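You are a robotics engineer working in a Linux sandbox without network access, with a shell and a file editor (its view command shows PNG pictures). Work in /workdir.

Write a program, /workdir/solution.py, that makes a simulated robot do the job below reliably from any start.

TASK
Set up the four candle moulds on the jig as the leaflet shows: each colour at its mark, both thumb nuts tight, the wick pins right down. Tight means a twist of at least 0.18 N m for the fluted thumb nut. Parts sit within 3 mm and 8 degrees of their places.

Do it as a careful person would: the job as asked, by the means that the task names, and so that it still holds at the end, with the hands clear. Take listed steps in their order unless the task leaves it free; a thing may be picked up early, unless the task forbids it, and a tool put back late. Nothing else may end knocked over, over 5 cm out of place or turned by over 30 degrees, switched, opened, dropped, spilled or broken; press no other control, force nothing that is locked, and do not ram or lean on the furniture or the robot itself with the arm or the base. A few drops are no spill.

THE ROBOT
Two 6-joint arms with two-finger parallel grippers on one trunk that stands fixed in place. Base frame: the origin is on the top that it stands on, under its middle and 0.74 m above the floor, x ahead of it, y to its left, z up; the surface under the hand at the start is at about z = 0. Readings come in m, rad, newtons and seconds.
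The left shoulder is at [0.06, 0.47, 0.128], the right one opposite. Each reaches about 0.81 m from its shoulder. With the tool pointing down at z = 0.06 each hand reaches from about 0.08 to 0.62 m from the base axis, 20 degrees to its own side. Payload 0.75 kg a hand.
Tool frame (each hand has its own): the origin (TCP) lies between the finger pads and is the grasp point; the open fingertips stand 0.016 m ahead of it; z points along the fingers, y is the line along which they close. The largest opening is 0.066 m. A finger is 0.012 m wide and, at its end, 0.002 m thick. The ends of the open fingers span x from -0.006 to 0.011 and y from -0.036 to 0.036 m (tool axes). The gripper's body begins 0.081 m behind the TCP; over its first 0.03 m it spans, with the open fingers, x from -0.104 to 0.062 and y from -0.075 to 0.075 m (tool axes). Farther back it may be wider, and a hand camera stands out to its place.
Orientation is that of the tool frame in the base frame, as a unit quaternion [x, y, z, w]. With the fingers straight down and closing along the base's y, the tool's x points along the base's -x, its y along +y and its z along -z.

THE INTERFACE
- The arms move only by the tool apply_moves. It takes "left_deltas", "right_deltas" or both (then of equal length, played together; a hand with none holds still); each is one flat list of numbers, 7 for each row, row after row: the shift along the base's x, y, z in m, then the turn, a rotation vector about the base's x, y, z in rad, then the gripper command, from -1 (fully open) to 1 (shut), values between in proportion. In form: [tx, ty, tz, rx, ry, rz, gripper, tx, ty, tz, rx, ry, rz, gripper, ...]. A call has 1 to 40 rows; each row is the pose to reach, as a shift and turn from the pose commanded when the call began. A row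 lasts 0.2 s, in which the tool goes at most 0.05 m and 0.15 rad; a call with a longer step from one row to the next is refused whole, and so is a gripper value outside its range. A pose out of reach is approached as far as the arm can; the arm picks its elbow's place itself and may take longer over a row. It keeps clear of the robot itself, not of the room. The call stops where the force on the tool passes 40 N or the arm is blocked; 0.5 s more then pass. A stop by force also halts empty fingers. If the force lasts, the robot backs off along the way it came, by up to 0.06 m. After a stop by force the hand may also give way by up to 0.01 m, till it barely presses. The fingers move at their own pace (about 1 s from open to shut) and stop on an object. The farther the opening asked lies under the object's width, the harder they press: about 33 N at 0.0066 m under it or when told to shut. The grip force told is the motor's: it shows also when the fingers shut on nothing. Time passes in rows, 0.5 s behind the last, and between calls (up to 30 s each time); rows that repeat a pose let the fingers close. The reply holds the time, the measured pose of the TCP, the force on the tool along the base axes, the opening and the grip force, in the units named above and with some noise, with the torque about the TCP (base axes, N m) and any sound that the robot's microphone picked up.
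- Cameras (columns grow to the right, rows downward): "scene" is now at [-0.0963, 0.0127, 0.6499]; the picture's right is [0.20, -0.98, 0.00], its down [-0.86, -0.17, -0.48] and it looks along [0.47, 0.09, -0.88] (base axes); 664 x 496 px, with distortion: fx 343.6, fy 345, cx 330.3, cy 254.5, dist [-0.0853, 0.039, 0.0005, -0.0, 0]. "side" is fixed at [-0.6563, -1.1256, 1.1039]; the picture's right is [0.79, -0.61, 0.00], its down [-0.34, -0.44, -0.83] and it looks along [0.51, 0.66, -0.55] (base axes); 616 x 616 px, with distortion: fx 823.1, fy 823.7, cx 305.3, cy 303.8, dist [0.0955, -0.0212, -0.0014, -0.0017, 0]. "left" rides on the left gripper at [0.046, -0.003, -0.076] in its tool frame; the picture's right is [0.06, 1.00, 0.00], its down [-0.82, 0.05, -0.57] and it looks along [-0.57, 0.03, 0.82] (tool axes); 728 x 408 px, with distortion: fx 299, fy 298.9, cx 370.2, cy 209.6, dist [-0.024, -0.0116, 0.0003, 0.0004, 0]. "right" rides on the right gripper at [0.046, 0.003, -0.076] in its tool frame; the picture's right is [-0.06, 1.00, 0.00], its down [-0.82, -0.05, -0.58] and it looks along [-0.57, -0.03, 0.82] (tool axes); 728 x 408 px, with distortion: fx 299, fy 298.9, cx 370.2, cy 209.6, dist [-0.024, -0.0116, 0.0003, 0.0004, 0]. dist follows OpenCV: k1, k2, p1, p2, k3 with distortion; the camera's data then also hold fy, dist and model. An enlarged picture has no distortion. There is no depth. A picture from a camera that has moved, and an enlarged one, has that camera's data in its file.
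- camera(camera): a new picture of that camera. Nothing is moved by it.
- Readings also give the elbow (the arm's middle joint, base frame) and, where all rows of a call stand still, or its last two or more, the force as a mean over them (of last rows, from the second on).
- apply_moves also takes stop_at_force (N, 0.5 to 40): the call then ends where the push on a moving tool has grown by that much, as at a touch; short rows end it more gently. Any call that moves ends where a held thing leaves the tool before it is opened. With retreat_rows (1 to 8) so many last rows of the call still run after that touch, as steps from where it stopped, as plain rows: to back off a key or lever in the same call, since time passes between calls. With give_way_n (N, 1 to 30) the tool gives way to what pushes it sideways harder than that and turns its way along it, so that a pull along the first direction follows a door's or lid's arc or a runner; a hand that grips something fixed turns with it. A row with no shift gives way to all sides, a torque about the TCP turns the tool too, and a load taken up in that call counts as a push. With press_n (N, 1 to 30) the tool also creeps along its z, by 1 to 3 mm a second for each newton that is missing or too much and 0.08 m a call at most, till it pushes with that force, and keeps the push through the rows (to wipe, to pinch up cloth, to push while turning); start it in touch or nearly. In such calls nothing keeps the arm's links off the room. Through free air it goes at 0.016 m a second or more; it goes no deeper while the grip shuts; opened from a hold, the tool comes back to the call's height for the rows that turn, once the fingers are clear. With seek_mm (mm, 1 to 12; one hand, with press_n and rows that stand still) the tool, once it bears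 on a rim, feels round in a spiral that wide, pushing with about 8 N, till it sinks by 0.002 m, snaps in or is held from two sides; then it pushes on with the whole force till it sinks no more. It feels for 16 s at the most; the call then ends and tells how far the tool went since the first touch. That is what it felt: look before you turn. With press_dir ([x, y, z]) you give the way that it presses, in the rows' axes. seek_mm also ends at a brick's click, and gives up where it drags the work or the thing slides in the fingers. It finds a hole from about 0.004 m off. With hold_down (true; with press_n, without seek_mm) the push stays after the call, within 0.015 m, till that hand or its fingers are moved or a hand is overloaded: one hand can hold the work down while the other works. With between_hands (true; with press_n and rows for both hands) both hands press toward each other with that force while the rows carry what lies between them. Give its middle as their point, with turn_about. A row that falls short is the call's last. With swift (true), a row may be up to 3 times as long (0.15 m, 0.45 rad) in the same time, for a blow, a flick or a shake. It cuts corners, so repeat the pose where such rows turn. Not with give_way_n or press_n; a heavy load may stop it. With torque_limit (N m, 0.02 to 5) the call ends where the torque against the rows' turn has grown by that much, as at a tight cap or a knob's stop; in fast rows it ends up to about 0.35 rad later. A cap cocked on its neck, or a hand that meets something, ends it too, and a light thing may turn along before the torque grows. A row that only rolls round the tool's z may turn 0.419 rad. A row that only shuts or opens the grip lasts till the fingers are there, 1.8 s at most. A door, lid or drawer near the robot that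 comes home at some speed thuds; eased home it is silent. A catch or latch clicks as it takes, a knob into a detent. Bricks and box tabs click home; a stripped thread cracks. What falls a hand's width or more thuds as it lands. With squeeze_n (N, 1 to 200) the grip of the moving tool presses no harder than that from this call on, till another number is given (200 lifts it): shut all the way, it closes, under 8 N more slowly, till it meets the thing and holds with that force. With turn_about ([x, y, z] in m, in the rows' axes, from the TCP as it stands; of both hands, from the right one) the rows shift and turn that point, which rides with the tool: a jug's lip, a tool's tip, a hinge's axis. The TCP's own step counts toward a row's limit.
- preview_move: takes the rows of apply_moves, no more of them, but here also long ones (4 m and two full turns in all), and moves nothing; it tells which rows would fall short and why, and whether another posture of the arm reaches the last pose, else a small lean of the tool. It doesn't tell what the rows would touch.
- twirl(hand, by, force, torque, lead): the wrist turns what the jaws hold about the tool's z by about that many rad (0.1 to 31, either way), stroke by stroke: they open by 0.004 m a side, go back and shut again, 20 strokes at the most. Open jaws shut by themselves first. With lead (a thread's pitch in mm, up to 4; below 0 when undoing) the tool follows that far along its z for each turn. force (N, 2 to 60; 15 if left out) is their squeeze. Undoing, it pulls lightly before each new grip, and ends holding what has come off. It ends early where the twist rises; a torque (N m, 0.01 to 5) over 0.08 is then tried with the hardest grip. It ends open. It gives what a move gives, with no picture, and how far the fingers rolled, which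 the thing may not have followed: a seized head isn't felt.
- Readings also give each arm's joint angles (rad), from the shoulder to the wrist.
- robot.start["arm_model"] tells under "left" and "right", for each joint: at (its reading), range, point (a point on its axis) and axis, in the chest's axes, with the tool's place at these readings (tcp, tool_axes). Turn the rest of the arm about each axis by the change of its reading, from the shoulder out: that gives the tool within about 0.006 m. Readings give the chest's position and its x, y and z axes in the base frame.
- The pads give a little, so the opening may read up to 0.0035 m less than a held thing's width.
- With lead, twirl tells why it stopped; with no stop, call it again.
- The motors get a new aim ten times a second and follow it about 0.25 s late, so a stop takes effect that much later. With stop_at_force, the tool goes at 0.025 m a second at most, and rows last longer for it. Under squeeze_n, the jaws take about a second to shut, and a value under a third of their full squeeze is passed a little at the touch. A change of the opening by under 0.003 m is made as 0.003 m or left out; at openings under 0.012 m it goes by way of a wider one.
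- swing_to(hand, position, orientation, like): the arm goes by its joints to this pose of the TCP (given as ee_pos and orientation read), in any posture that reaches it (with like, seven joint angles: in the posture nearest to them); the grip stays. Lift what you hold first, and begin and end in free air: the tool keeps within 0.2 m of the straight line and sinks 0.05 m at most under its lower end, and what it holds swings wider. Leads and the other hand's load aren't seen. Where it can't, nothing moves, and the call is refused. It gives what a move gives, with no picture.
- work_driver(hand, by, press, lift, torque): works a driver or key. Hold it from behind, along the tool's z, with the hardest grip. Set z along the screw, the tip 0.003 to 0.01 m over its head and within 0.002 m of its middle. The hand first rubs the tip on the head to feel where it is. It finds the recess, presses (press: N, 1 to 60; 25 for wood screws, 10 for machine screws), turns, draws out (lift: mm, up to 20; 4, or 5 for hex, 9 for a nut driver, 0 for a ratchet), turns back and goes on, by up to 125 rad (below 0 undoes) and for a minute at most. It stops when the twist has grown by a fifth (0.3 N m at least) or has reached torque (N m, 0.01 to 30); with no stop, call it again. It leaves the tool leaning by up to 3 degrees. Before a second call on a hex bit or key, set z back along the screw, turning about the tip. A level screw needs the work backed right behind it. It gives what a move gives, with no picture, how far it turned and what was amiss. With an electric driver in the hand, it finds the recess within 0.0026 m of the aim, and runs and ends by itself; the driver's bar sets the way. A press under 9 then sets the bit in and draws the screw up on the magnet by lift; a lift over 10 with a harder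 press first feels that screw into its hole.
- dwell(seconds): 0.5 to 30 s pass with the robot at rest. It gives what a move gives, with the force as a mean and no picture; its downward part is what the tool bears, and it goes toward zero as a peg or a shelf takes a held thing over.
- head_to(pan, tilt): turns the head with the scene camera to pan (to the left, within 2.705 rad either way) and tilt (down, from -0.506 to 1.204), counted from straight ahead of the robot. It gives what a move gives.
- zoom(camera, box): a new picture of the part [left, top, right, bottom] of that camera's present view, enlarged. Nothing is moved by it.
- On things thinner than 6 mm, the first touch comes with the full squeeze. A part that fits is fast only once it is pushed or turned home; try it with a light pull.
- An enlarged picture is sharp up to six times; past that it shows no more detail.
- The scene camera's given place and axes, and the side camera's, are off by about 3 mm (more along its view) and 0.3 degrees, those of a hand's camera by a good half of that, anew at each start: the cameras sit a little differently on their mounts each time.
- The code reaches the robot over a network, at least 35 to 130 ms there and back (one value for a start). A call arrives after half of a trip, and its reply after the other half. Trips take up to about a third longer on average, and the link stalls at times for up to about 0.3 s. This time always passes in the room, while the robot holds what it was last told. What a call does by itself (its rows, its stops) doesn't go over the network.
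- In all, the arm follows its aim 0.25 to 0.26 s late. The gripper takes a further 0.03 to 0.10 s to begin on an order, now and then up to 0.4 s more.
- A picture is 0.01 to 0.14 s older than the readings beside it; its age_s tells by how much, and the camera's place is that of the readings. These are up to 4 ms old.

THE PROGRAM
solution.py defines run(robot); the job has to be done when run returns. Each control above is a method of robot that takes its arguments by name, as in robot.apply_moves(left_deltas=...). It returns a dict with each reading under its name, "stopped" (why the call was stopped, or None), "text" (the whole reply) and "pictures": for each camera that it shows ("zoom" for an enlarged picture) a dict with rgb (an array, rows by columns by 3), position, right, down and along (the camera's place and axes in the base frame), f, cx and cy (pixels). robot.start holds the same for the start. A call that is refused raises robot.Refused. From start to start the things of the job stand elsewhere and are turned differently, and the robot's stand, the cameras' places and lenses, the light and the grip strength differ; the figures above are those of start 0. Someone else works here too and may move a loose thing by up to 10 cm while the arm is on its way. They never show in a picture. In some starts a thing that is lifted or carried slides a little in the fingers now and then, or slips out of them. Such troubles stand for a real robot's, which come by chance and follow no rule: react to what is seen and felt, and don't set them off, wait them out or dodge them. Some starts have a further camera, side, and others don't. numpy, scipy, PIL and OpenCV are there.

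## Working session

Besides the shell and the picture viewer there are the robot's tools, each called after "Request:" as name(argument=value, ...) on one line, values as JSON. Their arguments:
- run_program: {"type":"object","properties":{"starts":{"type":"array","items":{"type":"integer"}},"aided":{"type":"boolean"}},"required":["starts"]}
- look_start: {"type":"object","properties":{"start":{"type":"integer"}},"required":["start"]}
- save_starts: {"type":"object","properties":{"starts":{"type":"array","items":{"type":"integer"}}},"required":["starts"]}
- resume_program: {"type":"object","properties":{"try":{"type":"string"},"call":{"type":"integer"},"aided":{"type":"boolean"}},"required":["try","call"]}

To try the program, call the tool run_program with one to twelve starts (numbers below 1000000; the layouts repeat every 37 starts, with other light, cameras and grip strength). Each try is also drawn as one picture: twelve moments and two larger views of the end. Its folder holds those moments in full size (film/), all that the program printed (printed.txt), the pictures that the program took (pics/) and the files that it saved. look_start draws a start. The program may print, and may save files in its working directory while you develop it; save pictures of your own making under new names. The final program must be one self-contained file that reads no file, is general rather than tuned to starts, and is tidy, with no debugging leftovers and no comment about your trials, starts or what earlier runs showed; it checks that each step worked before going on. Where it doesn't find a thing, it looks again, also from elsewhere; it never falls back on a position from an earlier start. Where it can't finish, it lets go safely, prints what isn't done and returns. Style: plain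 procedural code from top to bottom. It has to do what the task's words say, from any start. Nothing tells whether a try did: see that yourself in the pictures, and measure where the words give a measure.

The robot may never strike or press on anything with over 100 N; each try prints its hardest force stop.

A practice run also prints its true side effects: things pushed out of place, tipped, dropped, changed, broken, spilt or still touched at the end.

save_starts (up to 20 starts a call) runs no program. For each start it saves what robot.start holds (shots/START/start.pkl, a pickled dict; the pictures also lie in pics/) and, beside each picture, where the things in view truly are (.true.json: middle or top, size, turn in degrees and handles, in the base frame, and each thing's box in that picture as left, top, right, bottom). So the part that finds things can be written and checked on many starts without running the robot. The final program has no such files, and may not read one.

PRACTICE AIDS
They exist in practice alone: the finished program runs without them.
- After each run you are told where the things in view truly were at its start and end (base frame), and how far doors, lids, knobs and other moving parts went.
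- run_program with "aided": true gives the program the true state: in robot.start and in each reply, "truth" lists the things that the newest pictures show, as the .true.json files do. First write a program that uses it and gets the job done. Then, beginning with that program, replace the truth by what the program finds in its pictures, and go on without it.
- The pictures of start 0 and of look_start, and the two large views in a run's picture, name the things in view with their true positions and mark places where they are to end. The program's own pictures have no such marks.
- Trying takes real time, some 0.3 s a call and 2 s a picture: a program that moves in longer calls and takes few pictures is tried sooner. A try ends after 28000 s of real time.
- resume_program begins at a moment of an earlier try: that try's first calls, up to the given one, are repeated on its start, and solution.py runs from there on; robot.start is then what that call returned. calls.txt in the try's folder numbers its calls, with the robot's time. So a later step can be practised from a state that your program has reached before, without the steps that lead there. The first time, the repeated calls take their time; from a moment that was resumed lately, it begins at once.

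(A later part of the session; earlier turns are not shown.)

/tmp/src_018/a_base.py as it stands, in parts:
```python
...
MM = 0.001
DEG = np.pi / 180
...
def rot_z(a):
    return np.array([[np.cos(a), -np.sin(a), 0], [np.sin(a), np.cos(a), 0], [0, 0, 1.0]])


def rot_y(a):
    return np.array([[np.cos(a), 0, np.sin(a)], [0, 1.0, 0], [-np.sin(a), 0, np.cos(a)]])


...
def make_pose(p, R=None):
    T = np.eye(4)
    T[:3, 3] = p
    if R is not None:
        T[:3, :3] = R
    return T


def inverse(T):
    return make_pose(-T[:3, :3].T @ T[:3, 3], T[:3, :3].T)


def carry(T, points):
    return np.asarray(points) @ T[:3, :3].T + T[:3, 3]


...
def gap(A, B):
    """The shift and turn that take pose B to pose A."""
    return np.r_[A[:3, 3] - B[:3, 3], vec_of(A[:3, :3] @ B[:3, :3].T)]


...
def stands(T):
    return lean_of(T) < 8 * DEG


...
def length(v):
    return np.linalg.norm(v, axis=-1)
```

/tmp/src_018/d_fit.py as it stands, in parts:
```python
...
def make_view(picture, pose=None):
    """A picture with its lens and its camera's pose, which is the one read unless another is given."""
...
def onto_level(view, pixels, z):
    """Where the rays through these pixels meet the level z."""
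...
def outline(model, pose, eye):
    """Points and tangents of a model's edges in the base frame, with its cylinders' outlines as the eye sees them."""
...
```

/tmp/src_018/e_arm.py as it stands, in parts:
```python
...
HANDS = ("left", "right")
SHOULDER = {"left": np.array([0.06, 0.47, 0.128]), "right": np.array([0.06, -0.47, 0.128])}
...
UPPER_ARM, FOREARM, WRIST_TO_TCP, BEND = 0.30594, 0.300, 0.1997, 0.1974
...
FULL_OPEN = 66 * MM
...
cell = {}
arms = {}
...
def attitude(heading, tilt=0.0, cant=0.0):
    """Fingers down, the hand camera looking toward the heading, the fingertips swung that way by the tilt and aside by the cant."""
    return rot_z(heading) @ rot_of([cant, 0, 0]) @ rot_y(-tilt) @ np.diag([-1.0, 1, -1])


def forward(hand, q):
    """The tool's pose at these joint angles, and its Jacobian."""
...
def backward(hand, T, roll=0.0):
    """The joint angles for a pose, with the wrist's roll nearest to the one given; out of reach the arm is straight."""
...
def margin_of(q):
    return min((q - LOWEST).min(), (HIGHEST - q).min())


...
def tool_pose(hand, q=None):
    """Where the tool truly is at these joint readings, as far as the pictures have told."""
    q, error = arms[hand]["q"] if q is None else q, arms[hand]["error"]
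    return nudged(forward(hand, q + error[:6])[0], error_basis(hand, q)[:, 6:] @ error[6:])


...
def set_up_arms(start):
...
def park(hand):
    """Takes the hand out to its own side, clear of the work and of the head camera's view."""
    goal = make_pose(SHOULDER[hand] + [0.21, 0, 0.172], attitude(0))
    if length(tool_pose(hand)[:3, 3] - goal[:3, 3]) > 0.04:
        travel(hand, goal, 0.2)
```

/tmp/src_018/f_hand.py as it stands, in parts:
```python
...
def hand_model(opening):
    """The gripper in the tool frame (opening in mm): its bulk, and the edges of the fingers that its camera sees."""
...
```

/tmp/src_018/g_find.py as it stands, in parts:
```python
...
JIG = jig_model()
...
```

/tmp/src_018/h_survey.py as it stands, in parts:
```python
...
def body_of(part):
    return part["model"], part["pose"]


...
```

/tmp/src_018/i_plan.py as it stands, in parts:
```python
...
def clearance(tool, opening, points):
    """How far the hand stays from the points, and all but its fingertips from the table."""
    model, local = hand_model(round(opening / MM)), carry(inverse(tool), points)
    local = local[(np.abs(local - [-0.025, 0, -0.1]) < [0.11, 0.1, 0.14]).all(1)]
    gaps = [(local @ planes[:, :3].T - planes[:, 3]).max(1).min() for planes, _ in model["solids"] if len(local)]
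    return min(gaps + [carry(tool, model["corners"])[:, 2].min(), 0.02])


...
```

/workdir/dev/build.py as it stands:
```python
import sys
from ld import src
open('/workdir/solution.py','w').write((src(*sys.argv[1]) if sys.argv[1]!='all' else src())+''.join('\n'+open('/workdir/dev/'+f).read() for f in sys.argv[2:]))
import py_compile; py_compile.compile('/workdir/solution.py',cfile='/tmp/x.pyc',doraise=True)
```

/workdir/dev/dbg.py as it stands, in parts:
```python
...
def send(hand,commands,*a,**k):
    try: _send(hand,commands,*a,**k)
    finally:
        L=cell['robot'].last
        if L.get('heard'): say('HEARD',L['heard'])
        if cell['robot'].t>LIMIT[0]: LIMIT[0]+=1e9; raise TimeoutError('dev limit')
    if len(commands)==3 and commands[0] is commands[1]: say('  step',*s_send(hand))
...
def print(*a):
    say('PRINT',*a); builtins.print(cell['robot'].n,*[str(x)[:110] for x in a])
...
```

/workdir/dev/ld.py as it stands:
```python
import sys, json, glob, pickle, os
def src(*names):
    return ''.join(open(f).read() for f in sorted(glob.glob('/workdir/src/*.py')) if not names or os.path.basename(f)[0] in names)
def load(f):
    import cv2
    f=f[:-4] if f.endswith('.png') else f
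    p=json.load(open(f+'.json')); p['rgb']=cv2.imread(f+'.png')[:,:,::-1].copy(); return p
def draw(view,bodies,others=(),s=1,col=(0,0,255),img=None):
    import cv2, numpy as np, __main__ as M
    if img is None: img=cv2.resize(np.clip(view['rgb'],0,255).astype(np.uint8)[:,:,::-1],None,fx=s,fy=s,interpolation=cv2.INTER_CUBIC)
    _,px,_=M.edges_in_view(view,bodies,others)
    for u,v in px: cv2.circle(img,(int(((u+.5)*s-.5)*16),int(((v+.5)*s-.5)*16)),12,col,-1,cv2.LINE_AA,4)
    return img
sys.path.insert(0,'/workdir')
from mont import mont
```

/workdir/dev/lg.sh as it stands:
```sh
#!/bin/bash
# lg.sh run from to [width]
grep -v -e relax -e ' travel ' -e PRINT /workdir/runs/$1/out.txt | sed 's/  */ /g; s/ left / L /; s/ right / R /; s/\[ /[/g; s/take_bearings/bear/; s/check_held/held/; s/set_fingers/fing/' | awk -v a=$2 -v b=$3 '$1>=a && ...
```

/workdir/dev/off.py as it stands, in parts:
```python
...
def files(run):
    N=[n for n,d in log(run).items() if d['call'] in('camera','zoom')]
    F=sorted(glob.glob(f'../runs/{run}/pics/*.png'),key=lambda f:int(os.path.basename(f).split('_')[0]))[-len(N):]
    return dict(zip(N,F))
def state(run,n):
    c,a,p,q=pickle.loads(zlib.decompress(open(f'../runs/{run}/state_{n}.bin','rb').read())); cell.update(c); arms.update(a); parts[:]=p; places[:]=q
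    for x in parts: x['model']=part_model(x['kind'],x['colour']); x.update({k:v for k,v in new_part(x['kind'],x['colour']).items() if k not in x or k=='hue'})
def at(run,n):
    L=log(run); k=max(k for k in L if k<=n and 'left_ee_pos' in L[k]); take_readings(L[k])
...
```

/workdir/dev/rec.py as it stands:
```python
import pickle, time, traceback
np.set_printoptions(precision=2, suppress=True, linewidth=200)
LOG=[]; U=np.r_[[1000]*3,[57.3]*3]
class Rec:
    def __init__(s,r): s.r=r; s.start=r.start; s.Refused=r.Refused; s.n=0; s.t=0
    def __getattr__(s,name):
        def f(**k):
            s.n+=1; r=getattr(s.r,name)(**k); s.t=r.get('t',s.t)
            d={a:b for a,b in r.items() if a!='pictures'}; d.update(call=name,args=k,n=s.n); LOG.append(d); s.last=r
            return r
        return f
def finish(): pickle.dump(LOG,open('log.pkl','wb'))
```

View /workdir/start0/pics/000_side.png

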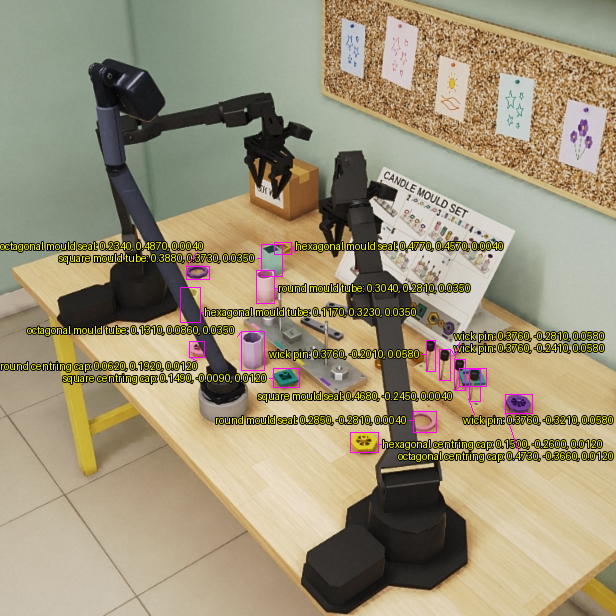

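```bash
cd /workdir/dev; ls ../runs/018_start11/film ../runs/018_start11 | head -60; ./lg.sh 018_start1 0 999 200 | grep -B12 -A3 "not get down" | head -70
```

```text
../runs/018_start11:
any_109.pkl
any_124.pkl
any_66.pkl
any_73.pkl
any_93.pkl
calls.txt
film
film.png
fits.pkl
log.pkl
out.txt
pano_149.jpg
pano_149.pkl
pano_17.jpg
pano_17.pkl
pano_48.jpg
pano_48.pkl
pics
printed.txt
solution.py
state_109.bin
state_124.bin
state_133.bin
state_149.bin
state_150.bin
state_151.bin
state_17.bin
state_36.bin
state_48.bin
state_66.bin
state_73.bin
state_93.bin

../runs/018_start11/film:
00_0s.png
01_12s.png
02_47s.png
03_66s.png
04_82s.png
05_105s.png
06_129s.png
07_157s.png
08_187s.png
09_221s.png
10_260s.png
11_278s.png
384 582 hunt yellow cap False [81.82 9.6 11.6 ] lean 0.0 low -0.1
384 582 ===== yellow cap -> table L 5.61 tilt -0.0 cant 0.0 head -30.7 57.8 at [81.8 9.6 0. ] to [85. 15. 0.]
389 626 measure L yellow cap 0.87/1 arm [-0.3 0.0 0.8 0.0 0.0 0.0] part [81.0 10.0 0.3] -120.2 0.0
390 630 glide L moved [1.37 2.2 -131.7] off [0.3 1.6 0.7 0.3 -0.1 0.0] F [-0.3, -1.1, 4.9] w 58.0
391 630 measure L yellow cap 0.81/1 arm [-0.0 -0.1 0.3 0.0 -0.0 0. ] part [81.1 10.5 0.1] -120.3 0.0
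392 631 glide L moved [0.19 0.3 -8.5] off [0.4 1.3 17.1 0.2 -0.1 0.1] F [1.8, -0.9, 4.5] w 58.0
393 632 glide L moved [-0.41 2.0 -0.0] off [0.0 3.3 7.0 0.8 -0.1 0.1] F [1.5, -1.3, -0.7] w 58.0
394 633 glide L moved [0.06 -0.4 -1.7] off [0.0 2.9 15.2 0.5 -0.0 0.2] F [-0.2, -2.7, 4.7] w 58.0
395 634 glide L moved [1.24 -0.6 4.5] off [1.3 2.2 9.8 0.9 -0.0 0.1] F [-2.6, 9.8, -1.5] w 58.0
396 635 glide L moved [0.03 0.8 -2.1] off [1.3 3.0 17.6 0.8 -0.0 0.1] F [0.7, -1.6, 3.1] w 58.0
397 636 glide L moved [-0.94 2.4 0.1] off [0.4 5.5 7.8 1.5 0.0 0.1] F [0.3, 2.9, -2.3] w 58.0
398 637 glide L moved [0.37 -0.5 -3.2] off [0.7 5.0 14.5 0.9 -0.0 -0. ] F [0.5, -3.1, 4.2] w 58.0
398 637 the L hand does not get down to the yellow cap
398 637 TROUBLE Trouble('the L hand does not get down to the yellow cap')
411 645 survey missing ['yellow cap']
425 657 bear L 0.89 [0.3 0.3 -1.9 -0.1 -0.0 -0.1]
425 657 look_down_on [82.25 10.6 5. ] ('left', array([179. , 180.1, 262.8]))
--
432 674 hunt yellow cap False [82.01 9.8 11.6 ] lean 0.0 low -0.1
432 674 ===== yellow cap -> table R 5.74 tilt -0.0 cant 0.0 head -30.8 57.8 at [82.0 9.8 0. ] to [85. 15. 0.]
436 711 measure R yellow cap 0.88/1 arm [0.5 0.2 0.9 -0.0 -0.1 0.0] part [82.3 10.0 0.0] -119.3 0.1
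437 715 glide R moved [-2.01 -1.4 -138.9] off [-0.9 -0.6 5.9 -0.0 0.0 0.2] F [-0.5, 2.7, 3.7] w 58.0
438 715 measure R yellow cap 0.80/1 arm [-0.0 0.0 -0.5 0.0 -0. 0.0] part [82.2 9.9 -0.3] -119.6 0.2
439 716 glide R moved [-0.08 -1.1 -10.5] off [-0.9 -1.5 19.6 -0.5 0.1 0.2] F [0.2, 0.1, 3.2] w 58.0
440 717 glide R moved [-0.01 -2.8 -0.1] off [-0.9 -4.4 9.4 -1.3 0.1 0.2] F [0.4, -7.1, -1.3] w 58.0
441 718 glide R moved [-1.34 -0.9 0.7] off [-2.3 -5.3 20.2 -1.7 0.5 0.5 ] F [0.6, -0.8, 3.0] w 58.0
442 719 glide R moved [-0.16 -2.8 0.2] off [-2.4 -8.2 10.5 -2.4 0.5 0.4] F [-0.4, -5.2, -3.4] w 58.0
443 721 glide R moved [-0.27 3.4 -0.0] off [-2.7 -4.7 20.4 -1.5 0.3 0.0] F [0.5, 4.9, 4.5] w 58.0
444 721 glide R moved [0.33 -3.6 0.1] off [-2.3 -8.4 10.6 -2.5 0.3 0.2] F [0.1, -9.4, -2.4] w 58.0
445 723 glide R moved [-1.04 2.8 -0.9] off [-3.4 -5.6 19.6 -1.7 0.3 0.2] F [0.2, 4.2, 4.0] w 58.0
445 723 the R hand does not get down to the yellow cap
445 723 TROUBLE Trouble('the R hand does not get down to the yellow cap')
459 732 survey missing ['yellow cap']
459 732 RESULT ('yellow cap', 'failed')
```

```bash
cd /workdir/dev; cat > z4.py <<'E'
exec(open("off.py").read())
v=make_view(load('../start0/pics/000_side.png'))
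eye=v['pose'][:3,3]
for px in [(225,412),(225,395),(218,372),(170,275),(116,172),(112,160),(106,100),(103,70)]:
    p=onto_level(v,[px],-1)[0]; p=eye+(p-eye)*(0-eye[1])/(p[1]-eye[1]); print(px,p*1000)
import json
R=[]
for s in range(20):
    f=glob.glob(f'../shots/{s}/pics/*scene*.true.json')
    if f:
        t=json.load(open(f[0])); t=t if isinstance(t,list) else t.get('things',t)
        R+= [(round(float(np.hypot(*x.get('middle',x.get('top'))[:2]))*1000),s,x['name'],np.round(x.get('middle',x.get('top'))[:2],3).tolist()) for x in t]
print(sorted(R)[:14])
E
python3 z4.py; grep -h " travel " ../runs/01[4-8]*/out.txt | wc -l; python3 - <<'E'
import glob,re,numpy as np
for f in sorted(glob.glob('/workdir/runs/01[4-8]*/out.txt')):
    if '018_start9' in f or '018_start11' in f: continue
    for l in open(f):
        m=re.search(r' travel \w+ \[(.*?)\] off \[(.*?)\]',l)
        if m:
            o=np.array(m.group(2).split(),float)
            if np.linalg.norm(o[:3])>7 or np.linalg.norm(o[3:])>1.5: print(f[14:-8],re.sub(' +',' ',l.strip())[:150])
E
```

```text
(225, 412) [  4.27   0.   -20.13]
(225, 395) [ 6.97  0.   23.69]
(218, 372) [-5.42  0.   88.91]
(170, 275) [-87.29   0.   344.71]
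(116, 172) [-160.06    0.    559.97]
(112, 160) [-163.72    0.    580.92]
(106, 100) [-159.22    0.    674.41]
(103, 70) [-157.02    0.    718.18]
1327
016_start0 38 73 travel right [263.66 81.84 187.92] off [-0.61 0.06 -0.64 1.51 -0.75 -0.16] q [ 1.21 0.72 0.64 0.09 1.5 -0.35]
016_start0 130 221 travel left [270. 470. 300.] off [-4.75 -0.98 27.63 -0.78 0.71 -0.66] q [ 0.05 -0.47 1.68 -0.06 1.93 0.02]
016_start11 37 67 travel right [306.48 85.27 188.53] off [-0.31 0.73 -1.24 7.2 -3.25 -0.18] q [ 1.1 0.69 0.71 0.18 1.34 -0.48]
016_start12 282 399 travel left [292.21 -41.9 221.75] off [ 0.34 1.87 -2.35 -3.29 -1.44 -0.23] q [-1.15 0.65 0.64 0.02 1.66 -0.12]
016_start14 277 376 travel left [295.42 -38.66 221.37] off [-1.47 -1.04 -0.6 -2.04 -0.77 -0.18] q [-1.06 0.66 0.63 -0.25 1.66 -2.22]
016_start16 153 248 travel left [224.4 -64.5 184.24] off [ 1.23 -0.52 -0.17 -11.3 -3.31 -0.14] q [-1.32 0.71 0.65 0.15 1.65 -2.1 ]
016_start16 264 395 travel left [239.93 -81.41 224.67] off [ 0.51 0.08 -4.21 -3.27 -1.16 -0.12] q [-1.24 0.63 0.7 -0.06 1.49 0.34]
016_start18 37 72 travel right [257.93 43.11 185.94] off [-1.93 0.63 -1.12 7.5 -2.86 0.06] q [ 1.2 0.66 0.72 0.01 1.66 -0.4 ]
016_start18 287 436 travel left [ 237.55 -119.35 223.5 ] off [ 0.93 0.43 -2.86 -7.35 -2.2 0.05] q [-1.26 0.65 0.71 -0.09 1.23 -2.78]
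016_start2 34 62 travel right [276.08 11.92 184.95] off [ 0.4 1.2 -0.43 2.06 -0.67 0.28] q [ 1.2 0.72 0.63 -0.15 1.83 2.04]
016_start2 145 214 travel left [ 307.69 -121.28 184.97] off [-0.4 -1.65 0.58 -5.43 -2.62 -0.02] q [-1.2 0.76 0.62 0.06 1.25 -0.16]
016_start2 208 291 travel left [291.13 -61.85 225.04] off [-0.03 0.1 -2.61 -3.49 -1.41 -0.02] q [-1.11 0.63 0.69 -0.15 1.5 0.45]
016_start3 219 314 travel left [243.69 -13.41 222.93] off [ 0.06 0.55 -0.82 -1.86 -0.77 -0.03] q [-1.21 0.61 0.68 -0. 1.82 0.35]
016_start3 243 342 travel left [243.44 -86.9 223.49] off [-1.39 -1.33 -1.41 -5.52 -1.66 0.07] q [-1.28 0.62 0.7 0.06 1.45 -0.24]
016_start6 195 269 travel left [485.46 168.37 125.6 ] off [ 0.64 -0.45 8.17 -0.47 -0.83 -0.28] q [-0.62 0.61 0.98 0.02 1.53 0.88]
018_start0 410 647 travel left [152.18 -13.34 78.9 ] off [-0.59 -0.46 -7.29 0.47 0.29 -0.08] q [-1.37 0.52 1.34 -0.05 1.28 0.39]
018_start1 363 555 travel right [ 270. -470. 300.] off [-0.65 -1.35 8.48 -0.09 0.2 0.05] q [-0.01 -0.45 1.73 0.04 1.85 -0.02]
018_start1 382 582 travel right [189.86 -48.11 190. ] off [ 2.04 -0.92 9.53 0.41 -0.11 -0.27] q [ 1.13 0.26 1.35 0.32 1.5 -1.51]
018_start1 386 620 travel right [ 270. -470. 300.] off [ 0.29 -2.1 8.43 -0.34 0.04 -0.33] q [-0.02 -0.44 1.73 0.04 1.85 -0.02]
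018_start1 400 644 travel left [270. 470. 300.] off [ 2.22 -1.97 18.33 0.15 0.58 -0.03] q [ 0.05 -0.42 1.69 -0.07 1.89 0.12]
018_start1 424 657 travel left [146.28 119.05 190. ] off [ 1.27 3.22 13.76 0.43 -0.45 0.34] q [-1.16 -0.14 1.84 -0.29 1.29 1.04]
018_start1 428 665 travel left [270. 470. 300.] off [ 4.35 3.23 18.12 0.57 0.04 0.35] q [ 0.06 -0.41 1.68 -0.06 1.89 0.12]
018_start1 430 674 travel right [189.86 -48.11 190. ] off [ 1.84 1.53 7.25 0.08 -0.02 -0.29] q [ 1.13 0.27 1.34 0.32 1.5 -1.5 ]
018_start1 435 711 travel right [ 83.3 9.05 178.9 ] off [ 0.82 0.99 9.89 -0.03 -0.06 0.12] q [1.5 0.44 1.08 0.04 1.61 2.04]
018_start1 448 731 travel right [ 270. -470. 300.] off [-3.41 -1.02 22.78 -0.62 0.75 0.53] q [-0.01 -0.43 1.67 0.04 1.91 -0.03]
018_start15 325 531 travel left [ -63.91 -142.12 60.69] off [134.3 -1.87 143.06 3.63 0.92 7.72] q [-1.73 0.72 0.69 0.56 1.42 -1.04]
018_start15 329 538 travel left [270. 470. 300.] off [-187.97 -148.59 -28.85 -12.31 -12.04 -6.61] q [-1.75 -0.85 2.11 0.21 1.69 -1.59]
018_start15 343 551 travel left [270. 470. 300.] off [-182.31 -148.34 -26.73 -12.48 -12.32 -6.61] q [-1.71 -0.86 2.11 0.21 1.69 -1.54]
018_start15 361 581 travel left [270. 470. 300.] off [-181.94 -147.67 -27.39 -12.25 -12.28 -6.73] q [-1.7 -0.86 2.11 0.21 1.69 -1.54]
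018_start15 380 607 travel left [270. 470. 300.] off [-183.9 -151.1 -25.93 -12.25 -12.47 -6.87] q [-1.72 -0.84 2.1 0.22 1.69 -1.55]
018_start15 394 619 travel left [270. 470. 300.] off [-182.8 -149.22 -25.52 -12.3 -12.27 -6.59] q [-1.71 -0.85 2.1 0.21 1.69 -1.54]
018_start15 401 638 travel left [270. 470. 300.] off [-179.47 -148.14 -26.02 -12.59 -12.2 -6.63] q [-1.67 -0.86 2.11 0.2 1.68 -1.51]
018_start15 408 656 travel left [270. 470. 300.] off [-182.88 -148.19 -25.33 -12.55 -12.3 -6.77] q [-1.71 -0.86 2.1 0.21 1.69 -1.54]
018_start15 429 690 travel left [270. 470. 300.] off [-181.56 -149.18 -27.07 -12.67 -12.21 -6.66] q [-1.69 -0.86 2.11 0.21 1.68 -1.53]
018_start15 445 709 travel left [270. 470. 300.] off [-179.79 -150.51 -24.44 -12.6 -12.33 -6.7 ] q [-1.68 -0.85 2.1 0.2 1.68 -1.51]
018_start15 459 721 travel left [270. 470. 300.] off [-180.76 -147.4 -24.99 -12.65 -12.17 -6.8 ] q [-1.69 -0.86 2.1 0.2 1.69 -1.52]
018_start15 466 737 travel left [270. 470. 300.] off [-181.63 -148.26 -24.39 -12.62 -12.07 -6.99] q [-1.69 -0.86 2.1 0.2 1.69 -1.52]
018_start15 473 756 travel left [270. 470. 300.] off [-182.3 -149.81 -24.02 -12.82 -12.1 -6.8 ] q [-1.7 -0.85 2.1 0.2 1.69 -1.53]
018_start15 496 797 travel left [270. 470. 300.] off [-181.25 -150.29 -22.67 -13. -11.97 -7. ] q [-1.68 -0.85 2.09 0.2 1.68 -1.51]
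018_start19 93 146 travel right [ 270. -470. 300.] off [-1.74 0.52 8.21 -0. -0.08 0.14] q [-0.05 -0.45 1.74 0.07 1.83 -0.05]
018_start19 106 155 travel right [ 45.78 -239.64 190. ] off [-1.25 0.18 9.46 -0.15 -0.22 0.02] q [ 1.63 -0.63 2.25 0.03 1.22 0.06]
018_start19 110 162 travel right [ 166.31 -111.24 190. ] off [-2.9 0.11 7.98 -0.01 -0.08 -0.14] q [ 1.13 0.1 1.57 0.31 1.56 -2.02]
018_start5 361 668 travel right [ 291.34 -130.39 284.67] off [-0.07 1.84 -0.75 1.62 -1.01 0.06] q [0.67 0.47 0.94 0.77 2.13 1.24]
018_start5 411 728 travel right [ 77.18 -84.3 134.54] off [-1.79 -0.11 13.57 0.04 0.15 -0.02] q [ 1.8 0.38 1.5 -0.61 1.73 2.28]
018_start5 424 747 travel right [ 270. -470. 300.] off [ 1.99 -1.53 10.14 -0.03 0.2 -0.3 ] q [ 0. -0.41 1.7 -0.03 1.86 0.02]
018_start8 153 235 travel left [ 84.79 -90.74 223.79] off [-0.92 0.05 -1.1 -5.87 -0.47 -0.05] q [-1.52 0.61 0.68 -0.03 1.58 0.04]Traceback (most recent call last):
  File "/workdir/dev/z4.py", line 12, in <module>
    R+= [(round(float(np.hypot(*x.get('middle',x.get('top'))[:2]))*1000),s,x['name'],np.round(x.get('middle',x.get('top'))[:2],3).tolist()) for x in t]
                                ~~~~~~~~~~~~~~~~~~~~~~~~~~~~^^^^
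TypeError: 'NoneType' object is not subscriptable
```

```bash
cd /workdir/dev; ./lg.sh 016_start0 108 132 170 | grep -v bear; cat > e11.py <<'E'
def preview(hand,poses,opening):
    start=forward(hand,arms[hand]['command'])[0]; g=float(1-2*opening/FULL_OPEN)
    d=[float(v) for T in poses for v in np.r_[gap(T,start),g]]
    try: return cell['robot'].preview_move(**{hand+'_deltas':d})['text']
    except cell['robot'].Refused as e: return 'REFUSED '+str(e)
def body(robot):
    set_up_arms(robot.start); cell['big things']=np.zeros((0,3))
    for h in HANDS: park(h)
    R=[]; hand='right'
    for opening in (0.058,0.02):
      arms[hand]['opening']=opening; send(hand,[arms[hand]['command']])
      for a in (0,-45,-90,-130):
        for z in (0.018,0.06,0.12,0.19,0.26) if opening>0.03 else (0.018,):
          for h in range(0,360,45):
            u=np.array([np.cos(a*DEG),np.sin(a*DEG),0]); A=attitude(h*DEG)
            q=backward(hand,make_pose(u*0.2+[0,0,z],A))
            if margin_of(q)<0.02: continue
            mid=forward(hand,(q+arms[hand]['command'])/2)[0]
            P=[mid]+[make_pose(u*r+[0,0,z],A) for r in np.r_[0.24,0.22,0.2,np.arange(0.19,0.02,-0.005)]]
            R.append((opening,a,z,h,np.array(P),preview(hand,P,opening)))
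    pickle.dump(R,open('prev.pkl','wb')); builtins.print(len(R),R[3][5][:700])
E
python3 build.py all rec.py dbg.py e11.py
```

```text
112 184 survey missing [] head [2.17 -3.3 -2.3 0.3 0.0 0. ]
112 184 ===== purple seal -> purple seal L 5.46 tilt 8.0 cant 0.0 head -40.2 20.0 at [211.0 432.6 0. ] to [243.2 -80.7 16. ]
115 201 measure L purple seal 0.95/1 arm [-0.1 -0.6 0.4 -0.1 0.0 0.0] part [211.0 433.8 0.4] -130.3 0.0
116 202 glide L moved [3.55 -1.2 -26.8] off [-0.2 0.5 7.7 -0.0 -0.2 -0.1] F [-0.5, 1.6, 7.9] w 21.5
117 202 measure L purple seal 0.93/1 arm [0.0 0.0 0.5 0.0 -0.0 -0.0] part [211.0 433.9 0.4] -130.2 0.0
118 204 glide L moved [-0.55 -0.5 -0.7] off [-2.2 1.2 21.2 -0.0 -0.1 -0.4] F [3.3, 2.0, 1.5] w 21.5
119 205 glide L moved [-7.18 0.1 2.7 ] off [-8.3 0.4 14.0 -0.1 1.4 0.1] F [0.7, 0.4, -10.3] w 21.5
120 206 glide L moved [5.6 -0.23 1.0] off [-3.8 1.1 24.9 -0.2 0.0 -0.1] F [-2.4, 0.8, 7.7] w 21.5
121 207 glide L moved [-6.76 -0.9 1.4] off [-9.5 -0.6 16.5 -0.3 1.5 -0.1] F [3.7, 0.8, -8.2] w 21.5
122 209 glide L moved [3.08 -0.2 1.0] off [-7.5 -0. 27.5 -0.2 0.6 -0.2] F [-1.6, 0.8, 6.7] w 21.5
123 210 glide L moved [-7.34 0.4 1.9 ] off [-13.7 -0.4 19.5 -0.1 2.1 -0.4] F [1.9, -1.2, -9.6] w 21.5
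124 211 glide L moved [5.06 0.5 -0.3] off [-9.7 1.0 29.0 -0.2 0.9 -0.4] F [-1.2, -1.5, 7.7] w 21.5
126 214 fing L 0.00 w 0.0 N 0.0 moved [-10.6 -1.0 26.0 -0.4 1.5 -0.3 ]
126 214 TROUBLE Trouble('the fingers have not closed on the purple seal')
128 216 fing L 12.00 w 12.0 N 0.0 moved [-9.8 -0.7 25.0 -0.4 1.6 -0.6]
```

Request:
run_program(starts=[0])

```text
start 0: the program ran to its end; ended at 40 s after 193 calls; force stops 0; side effects: none; picture: runs/019_start0/film.png
truly, at the start (base frame, m): round mould seal middle [0.285, -0.281, 0.004], turned 40.0 degrees; round mould tube middle [0.304, 0.281, 0.035], turned -120.0 degrees; round centring cap middle [0.062, 0.192, 0.012], turned 61.0 degrees; wick pin middle [0.376, -0.201, 0.058], turned -90.0 degrees; square mould seal middle [0.468, -0.245, 0.004], turned -125.0 degrees; square mould tube middle [0.388, 0.373, 0.035], turned -93.0 degrees; square centring cap middle [0.149, -0.009, 0.012], turned -102.0 degrees; wick pin middle [0.376, -0.241, 0.058], turned -90.0 degrees; hexagonal mould seal middle [0.477, 0.457, 0.004], turned -72.0 degrees; hexagonal mould tube middle [0.117, 0.323, 0.035], turned -162.0 degrees; hexagonal centring cap middle [0.15, -0.26, 0.012], turned 178.0 degrees; wick pin middle [0.376, -0.281, 0.058], turned -90.0 degrees; octagonal mould seal middle [0.234, 0.487, 0.004], turned 46.0 degrees; octagonal mould tube middle [0.131, 0.086, 0.035], turned 87.0 degrees; octagonal centring cap middle [0.473, -0.366, 0.012], turned -22.0 degrees; wick pin middle [0.376, -0.321, 0.058], turned -90.0 degrees
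truly, at the end (base frame, m): round mould seal middle [0.285, -0.281, 0.004], turned 40.0 degrees; round mould tube middle [0.304, 0.281, 0.035], turned -120.0 degrees; round centring cap middle [0.062, 0.192, 0.012], turned 61.0 degrees; wick pin middle [0.376, -0.201, 0.058], turned -90.0 degrees; square mould seal middle [0.468, -0.245, 0.004], turned -125.0 degrees; square mould tube middle [0.388, 0.373, 0.035], turned -93.0 degrees; square centring cap middle [0.149, -0.009, 0.012], turned -102.0 degrees; wick pin middle [0.376, -0.241, 0.058], turned -90.0 degrees; hexagonal mould seal middle [0.477, 0.457, 0.004], turned -72.0 degrees; hexagonal mould tube middle [0.117, 0.323, 0.035], turned -162.0 degrees; hexagonal centring cap middle [0.15, -0.26, 0.012], turned 178.0 degrees; wick pin middle [0.376, -0.281, 0.058], turned -90.0 degrees; octagonal mould seal middle [0.234, 0.487, 0.004], turned 46.0 degrees; octagonal mould tube middle [0.131, 0.086, 0.035], turned 87.0 degrees; octagonal centring cap middle [0.473, -0.366, 0.012], turned -22.0 degrees; wick pin middle [0.376, -0.321, 0.058], turned -90.0 degrees
184 right hand would fall short: row 25, 26, 27, 28, 29, 30, 31, 32, 33, 34, 35, 36, 37, 38 (row 25: the arm would meet the robot's body; short by 0.008 m and 0.0 rad; no clear posture reaches the last pose from here)
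t 35
```

```bash
cd /workdir/dev; cat > z5.py <<'E'
exec(open("off.py").read())
import re,collections
R=pickle.load(open('../runs/019_start0/prev.pkl','rb'))
C=collections.Counter(re.sub(r'-?[0-9.]+,? ?','',r[5])[:150] for r in R)
for k,n in C.most_common(): print(n,k)
def seg(a,b,n=200): return np.linspace(a,b,n)
foot=seg([0,0,0.0],[0,0,0.07],15); mast=seg([0,0,0.07],[-0.16,0,0.57])
def hull_gap(tool,opening,points):
    m=hand_model(round(opening/MM)); loc=carry(inverse(tool),points)
    return min((loc@p[:,:3].T-p[:,3]).max(1).min() for p,_ in m['solids'])
for opening,a,z,h,P,t in R:
    m=re.search(r'\(row (\d+): (.*?);',t)
    if not m: print(opening,a,z,h,t[:80]); continue
    T=P[int(m.group(1))-1]; q=backward('right',T)
    w=T[:3,3]-T[:3,2]*WRIST_TO_TCP; e=SHOULDER['right']+rot_z(q[0])@rot_y(q[1]+BEND)[:,2]*UPPER_ARM
    print('%2.0f a%4d z%3.0f h%3d r%4.0f'%(opening*1000,a,z*1000,h,length(T[:2,3])*1000),'foot %3.0f mast %3.0f arm %3.0f'%(hull_gap(T,opening,foot)*1000,hull_gap(T,opening,mast)*1000,cKDTree(mast).query(seg(e,w))[0].min()*1000),m.group(2)[:14].replace('the arm would ','B'),end=' | ' if h%90==0 else '\n')
E
python3 z5.py
```

```text
100 right hand would fall short: row (row : the arm would meet the robot's body; short by m and rad; no clear posture reaches the last pose from here)
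36 right hand would fall short: row (row : joint at its end (is at the shoulder); short by m and rad; no clear posture reaches the last pose from here)
24 right hand would fall short: row (row : the arm would meet the robot's body; short by m and rad; no clear posture reaches the last pose from here; it 
14 every row is in reach
5 right hand would fall short: row (row : joint at its end (is at the shoulder); short by m and rad; no clear posture reaches the last pose from here; i
3 right hand would fall short: row (row : joint at its end (is at the shoulder); short by m and rad; another posture of the arm reaches the last pose)
2 right hand would fall short: row (row : the arm would meet the robot's body; short by m and rad; another posture of the arm reaches the last pose)
58 a   0 z 18 h  0 r  80 foot  27 mast  22 arm 121 B | 58 a   0 z 18 h 45 r  90 foot  35 mast  35 arm 131 B
58 a   0 z 18 h 90 r 100 foot  28 mast  25 arm 140 B | 58 a   0 z 18 h135 r  90 foot  36 mast  36 arm 131 B
58 a   0 z 18 h180 r 115 foot  40 mast  12 arm 155 B | 58 a   0 z 18 h225 r 240 foot 140 mast 140 arm 267 joint 6 at its
58 a   0 z 18 h270 r 100 foot  28 mast  25 arm 140 B | 58 a   0 z 18 h315 r  90 foot  35 mast  35 arm 131 B
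58 a   0 z 60 h  0 r  60 foot  43 mast  17 arm 115 B | 58 a   0 z 60 h 45 r  75 foot  36 mast  34 arm 129 B
58 a   0 z 60 h 90 r  80 foot  33 mast  20 arm 134 B | 58 a   0 z 60 h135 r  70 foot  35 mast  31 arm 124 B
58 a   0 z 60 h180 r 100 foot  73 mast  11 arm 153 B | 58 a   0 z 60 h225 r 240 foot 140 mast 140 arm 277 joint 6 at its
58 a   0 z 60 h270 r  80 foot  33 mast  20 arm 134 joint 6 at its | 58 a   0 z 60 h315 r  75 foot  36 mast  34 arm 129 B
58 a   0 z120 h  0 r  40 foot  39 mast  16 arm 114 B | 58 a   0 z120 h 45 r  45 foot  33 mast  27 arm 119 B
58 a   0 z120 h 90 r  55 foot  35 mast  16 arm 128 B | 58 a   0 z120 h135 r  35 foot  33 mast  21 arm 109 B
58 a   0 z120 h180 r  80 foot  83 mast  11 arm 152 B | 58 a   0 z120 h225 r 240 foot 143 mast 143 arm 290 joint 6 at its
58 a   0 z120 h270 r  85 foot  62 mast  39 arm 157 joint 6 at its | 58 a   0 z120 h315 r  45 foot  33 mast  27 arm 119 B
0.058 0 0.19 0 every row is in reach
0.058 0 0.19 45 every row is in reach
58 a   0 z190 h 90 r  30 foot 104 mast  14 arm 126 B | 0.058 0 0.19 135 every row is in reach
58 a   0 z190 h180 r  60 foot 104 mast  12 arm 155 B | 58 a   0 z190 h225 r 240 foot 199 mast 154 arm 302 joint 6 at its
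58 a   0 z190 h270 r  85 foot 104 mast  56 arm 178 joint 6 at its | 0.058 0 0.19 315 every row is in reach
58 a -45 z 18 h  0 r  90 foot  35 mast  35 arm 123 B | 58 a -45 z 18 h 45 r 100 foot  28 mast  25 arm 133 B
58 a -45 z 18 h 90 r  90 foot  36 mast  36 arm 123 B | 58 a -45 z 18 h135 r 120 foot  40 mast  14 arm 152 B
58 a -45 z 18 h180 r  90 foot  36 mast  34 arm 123 B | 58 a -45 z 18 h225 r 240 foot 164 mast 164 arm 267 joint 6 at its
58 a -45 z 18 h270 r 110 foot  50 mast  50 arm 142 joint 6 at its | 58 a -45 z 18 h315 r  85 foot  27 mast  26 arm 119 B
58 a -45 z 60 h  0 r  75 foot  36 mast  36 arm 121 B | 58 a -45 z 60 h 45 r  80 foot  33 mast  17 arm 125 B
58 a -45 z 60 h 90 r  70 foot  35 mast  22 arm 116 B | 58 a -45 z 60 h135 r 110 foot  82 mast  14 arm 153 B
58 a -45 z 60 h180 r  70 foot  35 mast  19 arm 116 B | 58 a -45 z 60 h225 r 240 foot 164 mast 164 arm 277 joint 6 at its
58 a -45 z 60 h270 r 110 foot  66 mast  52 arm 153 joint 6 at its | 58 a -45 z 60 h315 r  65 foot  47 mast  17 arm 112 B
58 a -45 z120 h  0 r  40 foot  33 mast  17 arm 107 B | 58 a -45 z120 h 45 r  65 foot  44 mast  15 arm 128 B
58 a -45 z120 h 90 r  55 foot  44 mast  12 arm 120 B | 58 a -45 z120 h135 r  90 foot  92 mast   9 arm 151 B
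58 a -45 z120 h180 r  55 foot  44 mast  16 arm 120 B | 58 a -45 z120 h225 r 240 foot 164 mast 164 arm 292 joint 6 at its
58 a -45 z120 h270 r 115 foot  94 mast  58 arm 174 joint 6 at its | 58 a -45 z120 h315 r  35 foot  37 mast  15 arm 103 B
0.058 -45 0.19 0 every row is in reach
58 a -45 z190 h 45 r  35 foot 104 mast  17 arm 124 B
58 a -45 z190 h 90 r  40 foot 104 mast  13 arm 128 B | 0.058 -45 0.19 135 every row is in reach
58 a -45 z190 h180 r  55 foot 104 mast  16 arm 140 B | 58 a -45 z190 h225 r 240 foot 200 mast 171 arm 310 joint 6 at its
58 a -45 z190 h270 r 115 foot 120 mast  58 arm 193 joint 6 at its | 0.058 -45 0.19 315 every row is in reach
0.058 -45 0.26 0 every row is in reach
0.058 -45 0.26 45 every row is in reach
0.058 -45 0.26 90 every row is in reach
0.058 -45 0.26 135 every row is in reach
58 a -45 z260 h180 r  40 foot 174 mast   6 arm 148 B | 58 a -45 z260 h225 r 240 foot 260 mast 184 arm 328 joint 6 at its
58 a -45 z260 h270 r 115 foot 174 mast  70 arm 212 joint 6 at its | 0.058 -45 0.26 315 every row is in reach
58 a -90 z 18 h  0 r 100 foot  28 mast  24 arm 110 B | 58 a -90 z 18 h 45 r  95 foot  40 mast  22 arm 105 B
58 a -90 z 18 h 90 r 130 foot  40 mast  18 arm 138 B | 58 a -90 z 18 h135 r  90 foot  36 mast  16 arm 101 B
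58 a -90 z 18 h180 r 100 foot  28 mast  24 arm 110 B | 58 a -90 z 18 h225 r 240 foot 140 mast 120 arm 244 joint 6 at its
58 a -90 z 18 h270 r 240 foot 180 mast 180 arm 244 joint 6 at its | 58 a -90 z 18 h315 r  90 foot  35 mast  34 arm 101 B
58 a -90 z 60 h  0 r  90 foot  43 mast  14 arm 107 B | 58 a -90 z 60 h 45 r  80 foot  42 mast   6 arm  99 B
58 a -90 z 60 h 90 r 125 foot  82 mast  13 arm 138 B | 58 a -90 z 60 h135 r  90 foot  50 mast   8 arm 107 B
58 a -90 z 60 h180 r  90 foot  43 mast  14 arm 107 B | 58 a -90 z 60 h225 r 240 foot 140 mast 120 arm 247 joint 6 at its
58 a -90 z 60 h270 r 240 foot 180 mast 180 arm 247 joint 6 at its | 58 a -90 z 60 h315 r  75 foot  36 mast  18 arm  95 B
58 a -90 z120 h  0 r  80 foot  57 mast  14 arm 110 B | 58 a -90 z120 h 45 r  80 foot  66 mast   8 arm 110 B
58 a -90 z120 h 90 r 100 foot 102 mast  17 arm 126 B | 58 a -90 z120 h135 r 105 foot  88 mast   7 arm 130 B
58 a -90 z120 h180 r  80 foot  57 mast  12 arm 110 B | 58 a -90 z120 h225 r 240 foot 147 mast 120 arm 252 joint 6 at its
58 a -90 z120 h270 r 240 foot 180 mast 180 arm 252 joint 6 at its | 58 a -90 z120 h315 r  65 foot  49 mast  13 arm 100 B
58 a -90 z190 h  0 r  50 foot 104 mast  24 arm 110 B | 58 a -90 z190 h 45 r  75 foot 104 mast  19 arm 123 B
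58 a -90 z190 h 90 r  40 foot 104 mast  13 arm 105 B | 58 a -90 z190 h135 r 105 foot 118 mast   8 arm 143 B
58 a -90 z190 h180 r  40 foot 104 mast  10 arm 105 B | 58 a -90 z190 h225 r 240 foot 199 mast 120 arm 259 joint 6 at its
58 a -90 z190 h270 r 240 foot 199 mast 180 arm 259 joint 6 at its | 58 a -90 z190 h315 r  50 foot 104 mast  17 arm 110 B
0.058 -90 0.26 0 every row is in reach
58 a -90 z260 h 45 r  45 foot 174 mast  14 arm 127 B
58 a -90 z260 h 90 r  30 foot 174 mast   8 arm 123 B | 58 a -90 z260 h135 r  90 foot 174 mast  13 arm 149 B
58 a -90 z260 h180 r  40 foot 174 mast  17 arm 125 B | 58 a -90 z260 h225 r 240 foot 246 mast 127 arm 268 joint 6 at its
58 a -90 z260 h270 r 240 foot 268 mast 180 arm 268 joint 6 at its | 0.058 -90 0.26 315 every row is in reach
58 a-130 z 18 h  0 r  95 foot  34 mast  12 arm  74 B | 58 a-130 z 18 h 45 r 140 foot  40 mast   9 arm 115 B
58 a-130 z 18 h 90 r  95 foot  40 mast   7 arm  74 B | 58 a-130 z 18 h135 r 105 foot  29 mast  13 arm  83 B
58 a-130 z 18 h180 r  95 foot  34 mast  15 arm  74 B | 58 a-130 z 18 h225 r 240 foot 179 mast 138 arm 210 joint 6 at its
58 a-130 z 18 h270 r 240 foot 143 mast 124 arm 210 joint 6 at its | 58 a-130 z 18 h315 r 100 foot  28 mast   8 arm  78 B
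58 a-130 z 60 h  0 r  95 foot  52 mast   1 arm  73 B | 58 a-130 z 60 h 45 r 145 foot  82 mast  11 arm 115 B
58 a-130 z 60 h 90 r 115 foot  70 mast   6 arm  89 B | 58 a-130 z 60 h135 r 105 foot  57 mast   5 arm  81 B
58 a-130 z 60 h180 r  90 foot  46 mast   2 arm  69 B | 58 a-130 z 60 h225 r 240 foot 179 mast 130 arm 204 joint 6 at its
58 a-130 z 60 h270 r 240 foot 143 mast 124 arm 204 joint 6 at its | 58 a-130 z 60 h315 r 105 foot  57 mast   8 arm  81 B
58 a-130 z120 h  0 r 110 foot  91 mast   8 arm  85 B | 58 a-130 z120 h 45 r 130 foot 130 mast  17 arm 100 B
58 a-130 z120 h 90 r 140 foot 121 mast   3 arm 108 B | 58 a-130 z120 h135 r 110 foot  85 mast  10 arm  85 B
58 a-130 z120 h180 r 110 foot  87 mast   8 arm  85 B | 58 a-130 z120 h225 r 240 foot 179 mast 119 arm 197 joint 6 at its
58 a-130 z120 h270 r 240 foot 143 mast 124 arm 197 joint 6 at its | 58 a-130 z120 h315 r 105 foot  80 mast  13 arm  81 B
58 a-130 z190 h  0 r 120 foot 129 mast  16 arm  95 B | 58 a-130 z190 h 45 r  90 foot 114 mast   9 arm  81 B
58 a-130 z190 h 90 r 160 foot 167 mast  11 arm 123 B | 58 a-130 z190 h135 r  95 foot 104 mast   7 arm  83 B
58 a-130 z190 h180 r 120 foot 122 mast  16 arm  95 B | 58 a-130 z190 h225 r 240 foot 199 mast 106 arm 190 joint 6 at its
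58 a-130 z190 h270 r 240 foot 199 mast 124 arm 190 joint 6 at its | 58 a-130 z190 h315 r  95 foot 104 mast  19 arm  83 B
58 a-130 z260 h  0 r 120 foot 174 mast  16 arm 102 B | 58 a-130 z260 h 45 r 100 foot 174 mast   4 arm  96 B
58 a-130 z260 h 90 r 170 foot 179 mast  18 arm 131 B | 58 a-130 z260 h135 r 110 foot 174 mast   9 arm  99 B
58 a-130 z260 h180 r 120 foot 174 mast  16 arm 102 B | 58 a-130 z260 h225 r 240 foot 267 mast  95 arm 186 joint 6 at its
58 a-130 z260 h270 r 240 foot 237 mast 124 arm 186 joint 6 at its | 58 a-130 z260 h315 r  85 foot 174 mast  11 arm  93 B
20 a   0 z 18 h  0 r  80 foot  27 mast  22 arm 121 B | 20 a   0 z 18 h 45 r  80 foot  32 mast  32 arm 121 B
20 a   0 z 18 h 90 r 100 foot  28 mast  25 arm 140 B | 20 a   0 z 18 h135 r  85 foot  33 mast  33 arm 126 B
20 a   0 z 18 h180 r 115 foot  40 mast  12 arm 155 B | 20 a   0 z 18 h225 r 240 foot 140 mast 140 arm 267 joint 6 at its
20 a   0 z 18 h270 r 100 foot  28 mast  25 arm 140 B | 20 a   0 z 18 h315 r  80 foot  32 mast  32 arm 121 B
20 a -45 z 18 h  0 r  80 foot  32 mast  31 arm 114 B | 20 a -45 z 18 h 45 r 100 foot  28 mast  25 arm 133 B
20 a -45 z 18 h 90 r  85 foot  33 mast  33 arm 119 B | 20 a -45 z 18 h135 r 120 foot  40 mast  14 arm 152 B
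20 a -45 z 18 h180 r  85 foot  33 mast  30 arm 119 B | 20 a -45 z 18 h225 r 240 foot 164 mast 164 arm 267 joint 6 at its
20 a -45 z 18 h270 r 110 foot  55 mast  50 arm 142 joint 6 at its | 20 a -45 z 18 h315 r  85 foot  27 mast  26 arm 119 B
20 a -90 z 18 h  0 r 100 foot  28 mast  24 arm 110 B | 20 a -90 z 18 h 45 r  85 foot  33 mast  16 arm  96 B
20 a -90 z 18 h 90 r 130 foot  40 mast  18 arm 138 B | 20 a -90 z 18 h135 r  85 foot  33 mast  13 arm  96 B
20 a -90 z 18 h180 r 100 foot  28 mast  24 arm 110 B | 20 a -90 z 18 h225 r 240 foot 140 mast 120 arm 244 joint 6 at its
20 a -90 z 18 h270 r 240 foot 180 mast 180 arm 244 joint 6 at its | 20 a -90 z 18 h315 r  85 foot  37 mast  32 arm  96 B
20 a-130 z 18 h  0 r  85 foot  28 mast   7 arm  65 B | 20 a-130 z 18 h 45 r 140 foot  40 mast   9 arm 115 B
20 a-130 z 18 h 90 r  95 foot  40 mast   7 arm  74 B | 20 a-130 z 18 h135 r 105 foot  29 mast  13 arm  83 B
20 a-130 z 18 h180 r  85 foot  32 mast  10 arm  65 B | 20 a-130 z 18 h225 r 240 foot 179 mast 138 arm 210 joint 6 at its
20 a-130 z 18 h270 r 240 foot 143 mast 124 arm 210 joint 6 at its | 20 a-130 z 18 h315 r 100 foot  28 mast   8 arm  78 B
```

```bash
cd /workdir/dev; grep -h regain_command ../runs/0*/out.txt | awk '{print $5}' | sort | uniq -c; ls ../runs/018_start8/film; cat ../mont.py | head -20; cat > z6.py <<'E'
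exec(open("off.py").read())
run='018_start8'; state(run,224); at(run,218)
T=tool_pose('left'); print(T[:3,3]*1000, T[:3,2], cell['jig'][:3,3])
part=[p for p in parts if p['kind']=='pin' and p['pose'] is not None and not stands(p['pose'])][0]
for name,(m,p) in [('jig',(JIG,cell['jig']))]+[(q['name'],body_of(q)) for q in parts if q['pose'] is not None]:
    c=clearance(T,0.0296,outline(m,p,np.array([0,0,1.]))[0])
    if c<0.02: print(name,c*1000)
print('big',clearance(T,0.0296,cell['big things']))
print(files(run)[217])
print([p['name'] for p in parts if p['pose'] is None])
E
python3 z6.py
```

```text
    135 True
00_0s.png
01_13s.png
02_60s.png
03_73s.png
04_90s.png
05_121s.png
06_151s.png
07_178s.png
08_192s.png
09_250s.png
10_296s.png
11_348s.png
import sys, cv2, numpy as np
def mont(files, out, cols=3, w=None, label=True):
    ims=[cv2.imread(f) if isinstance(f,str) else f for f in files]
    if w: ims=[cv2.resize(i,(w,int(i.shape[0]*w/i.shape[1])),interpolation=cv2.INTER_AREA) for i in ims]
    H=max(i.shape[0] for i in ims); W=max(i.shape[1] for i in ims)
    rows=(len(ims)+cols-1)//cols
    o=np.zeros((rows*H,cols*W,3),np.uint8)
    for k,i in enumerate(ims):
        i=i.copy()
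        if label and isinstance(files[k],str): cv2.putText(i,files[k].split('/')[-1][:-4],(3,14),0,0.5,(0,0,255),1,cv2.LINE_AA)
        o[k//cols*H:k//cols*H+i.shape[0],k%cols*W:k%cols*W+i.shape[1]]=i
    cv2.imwrite(out,o)
if __name__=='__main__':
    mont(sys.argv[4:],sys.argv[1],int(sys.argv[2]),int(sys.argv[3]) or None)
[241.75  39.32  47.01] [ 0.44  0.22 -0.87] [ 0.24 -0.05  0.  ]
jig 0.041426688590529004
pin 1.5034773534225998
big 0.02
../runs/018_start8/pics/244_left.png
[]
```

```bash
cd /workdir; python3 mont.py pics/a.png 2 700 runs/018_start8/pics/244_left.png runs/018_start8/film/11_348s.png
```

```text
(no output)
```

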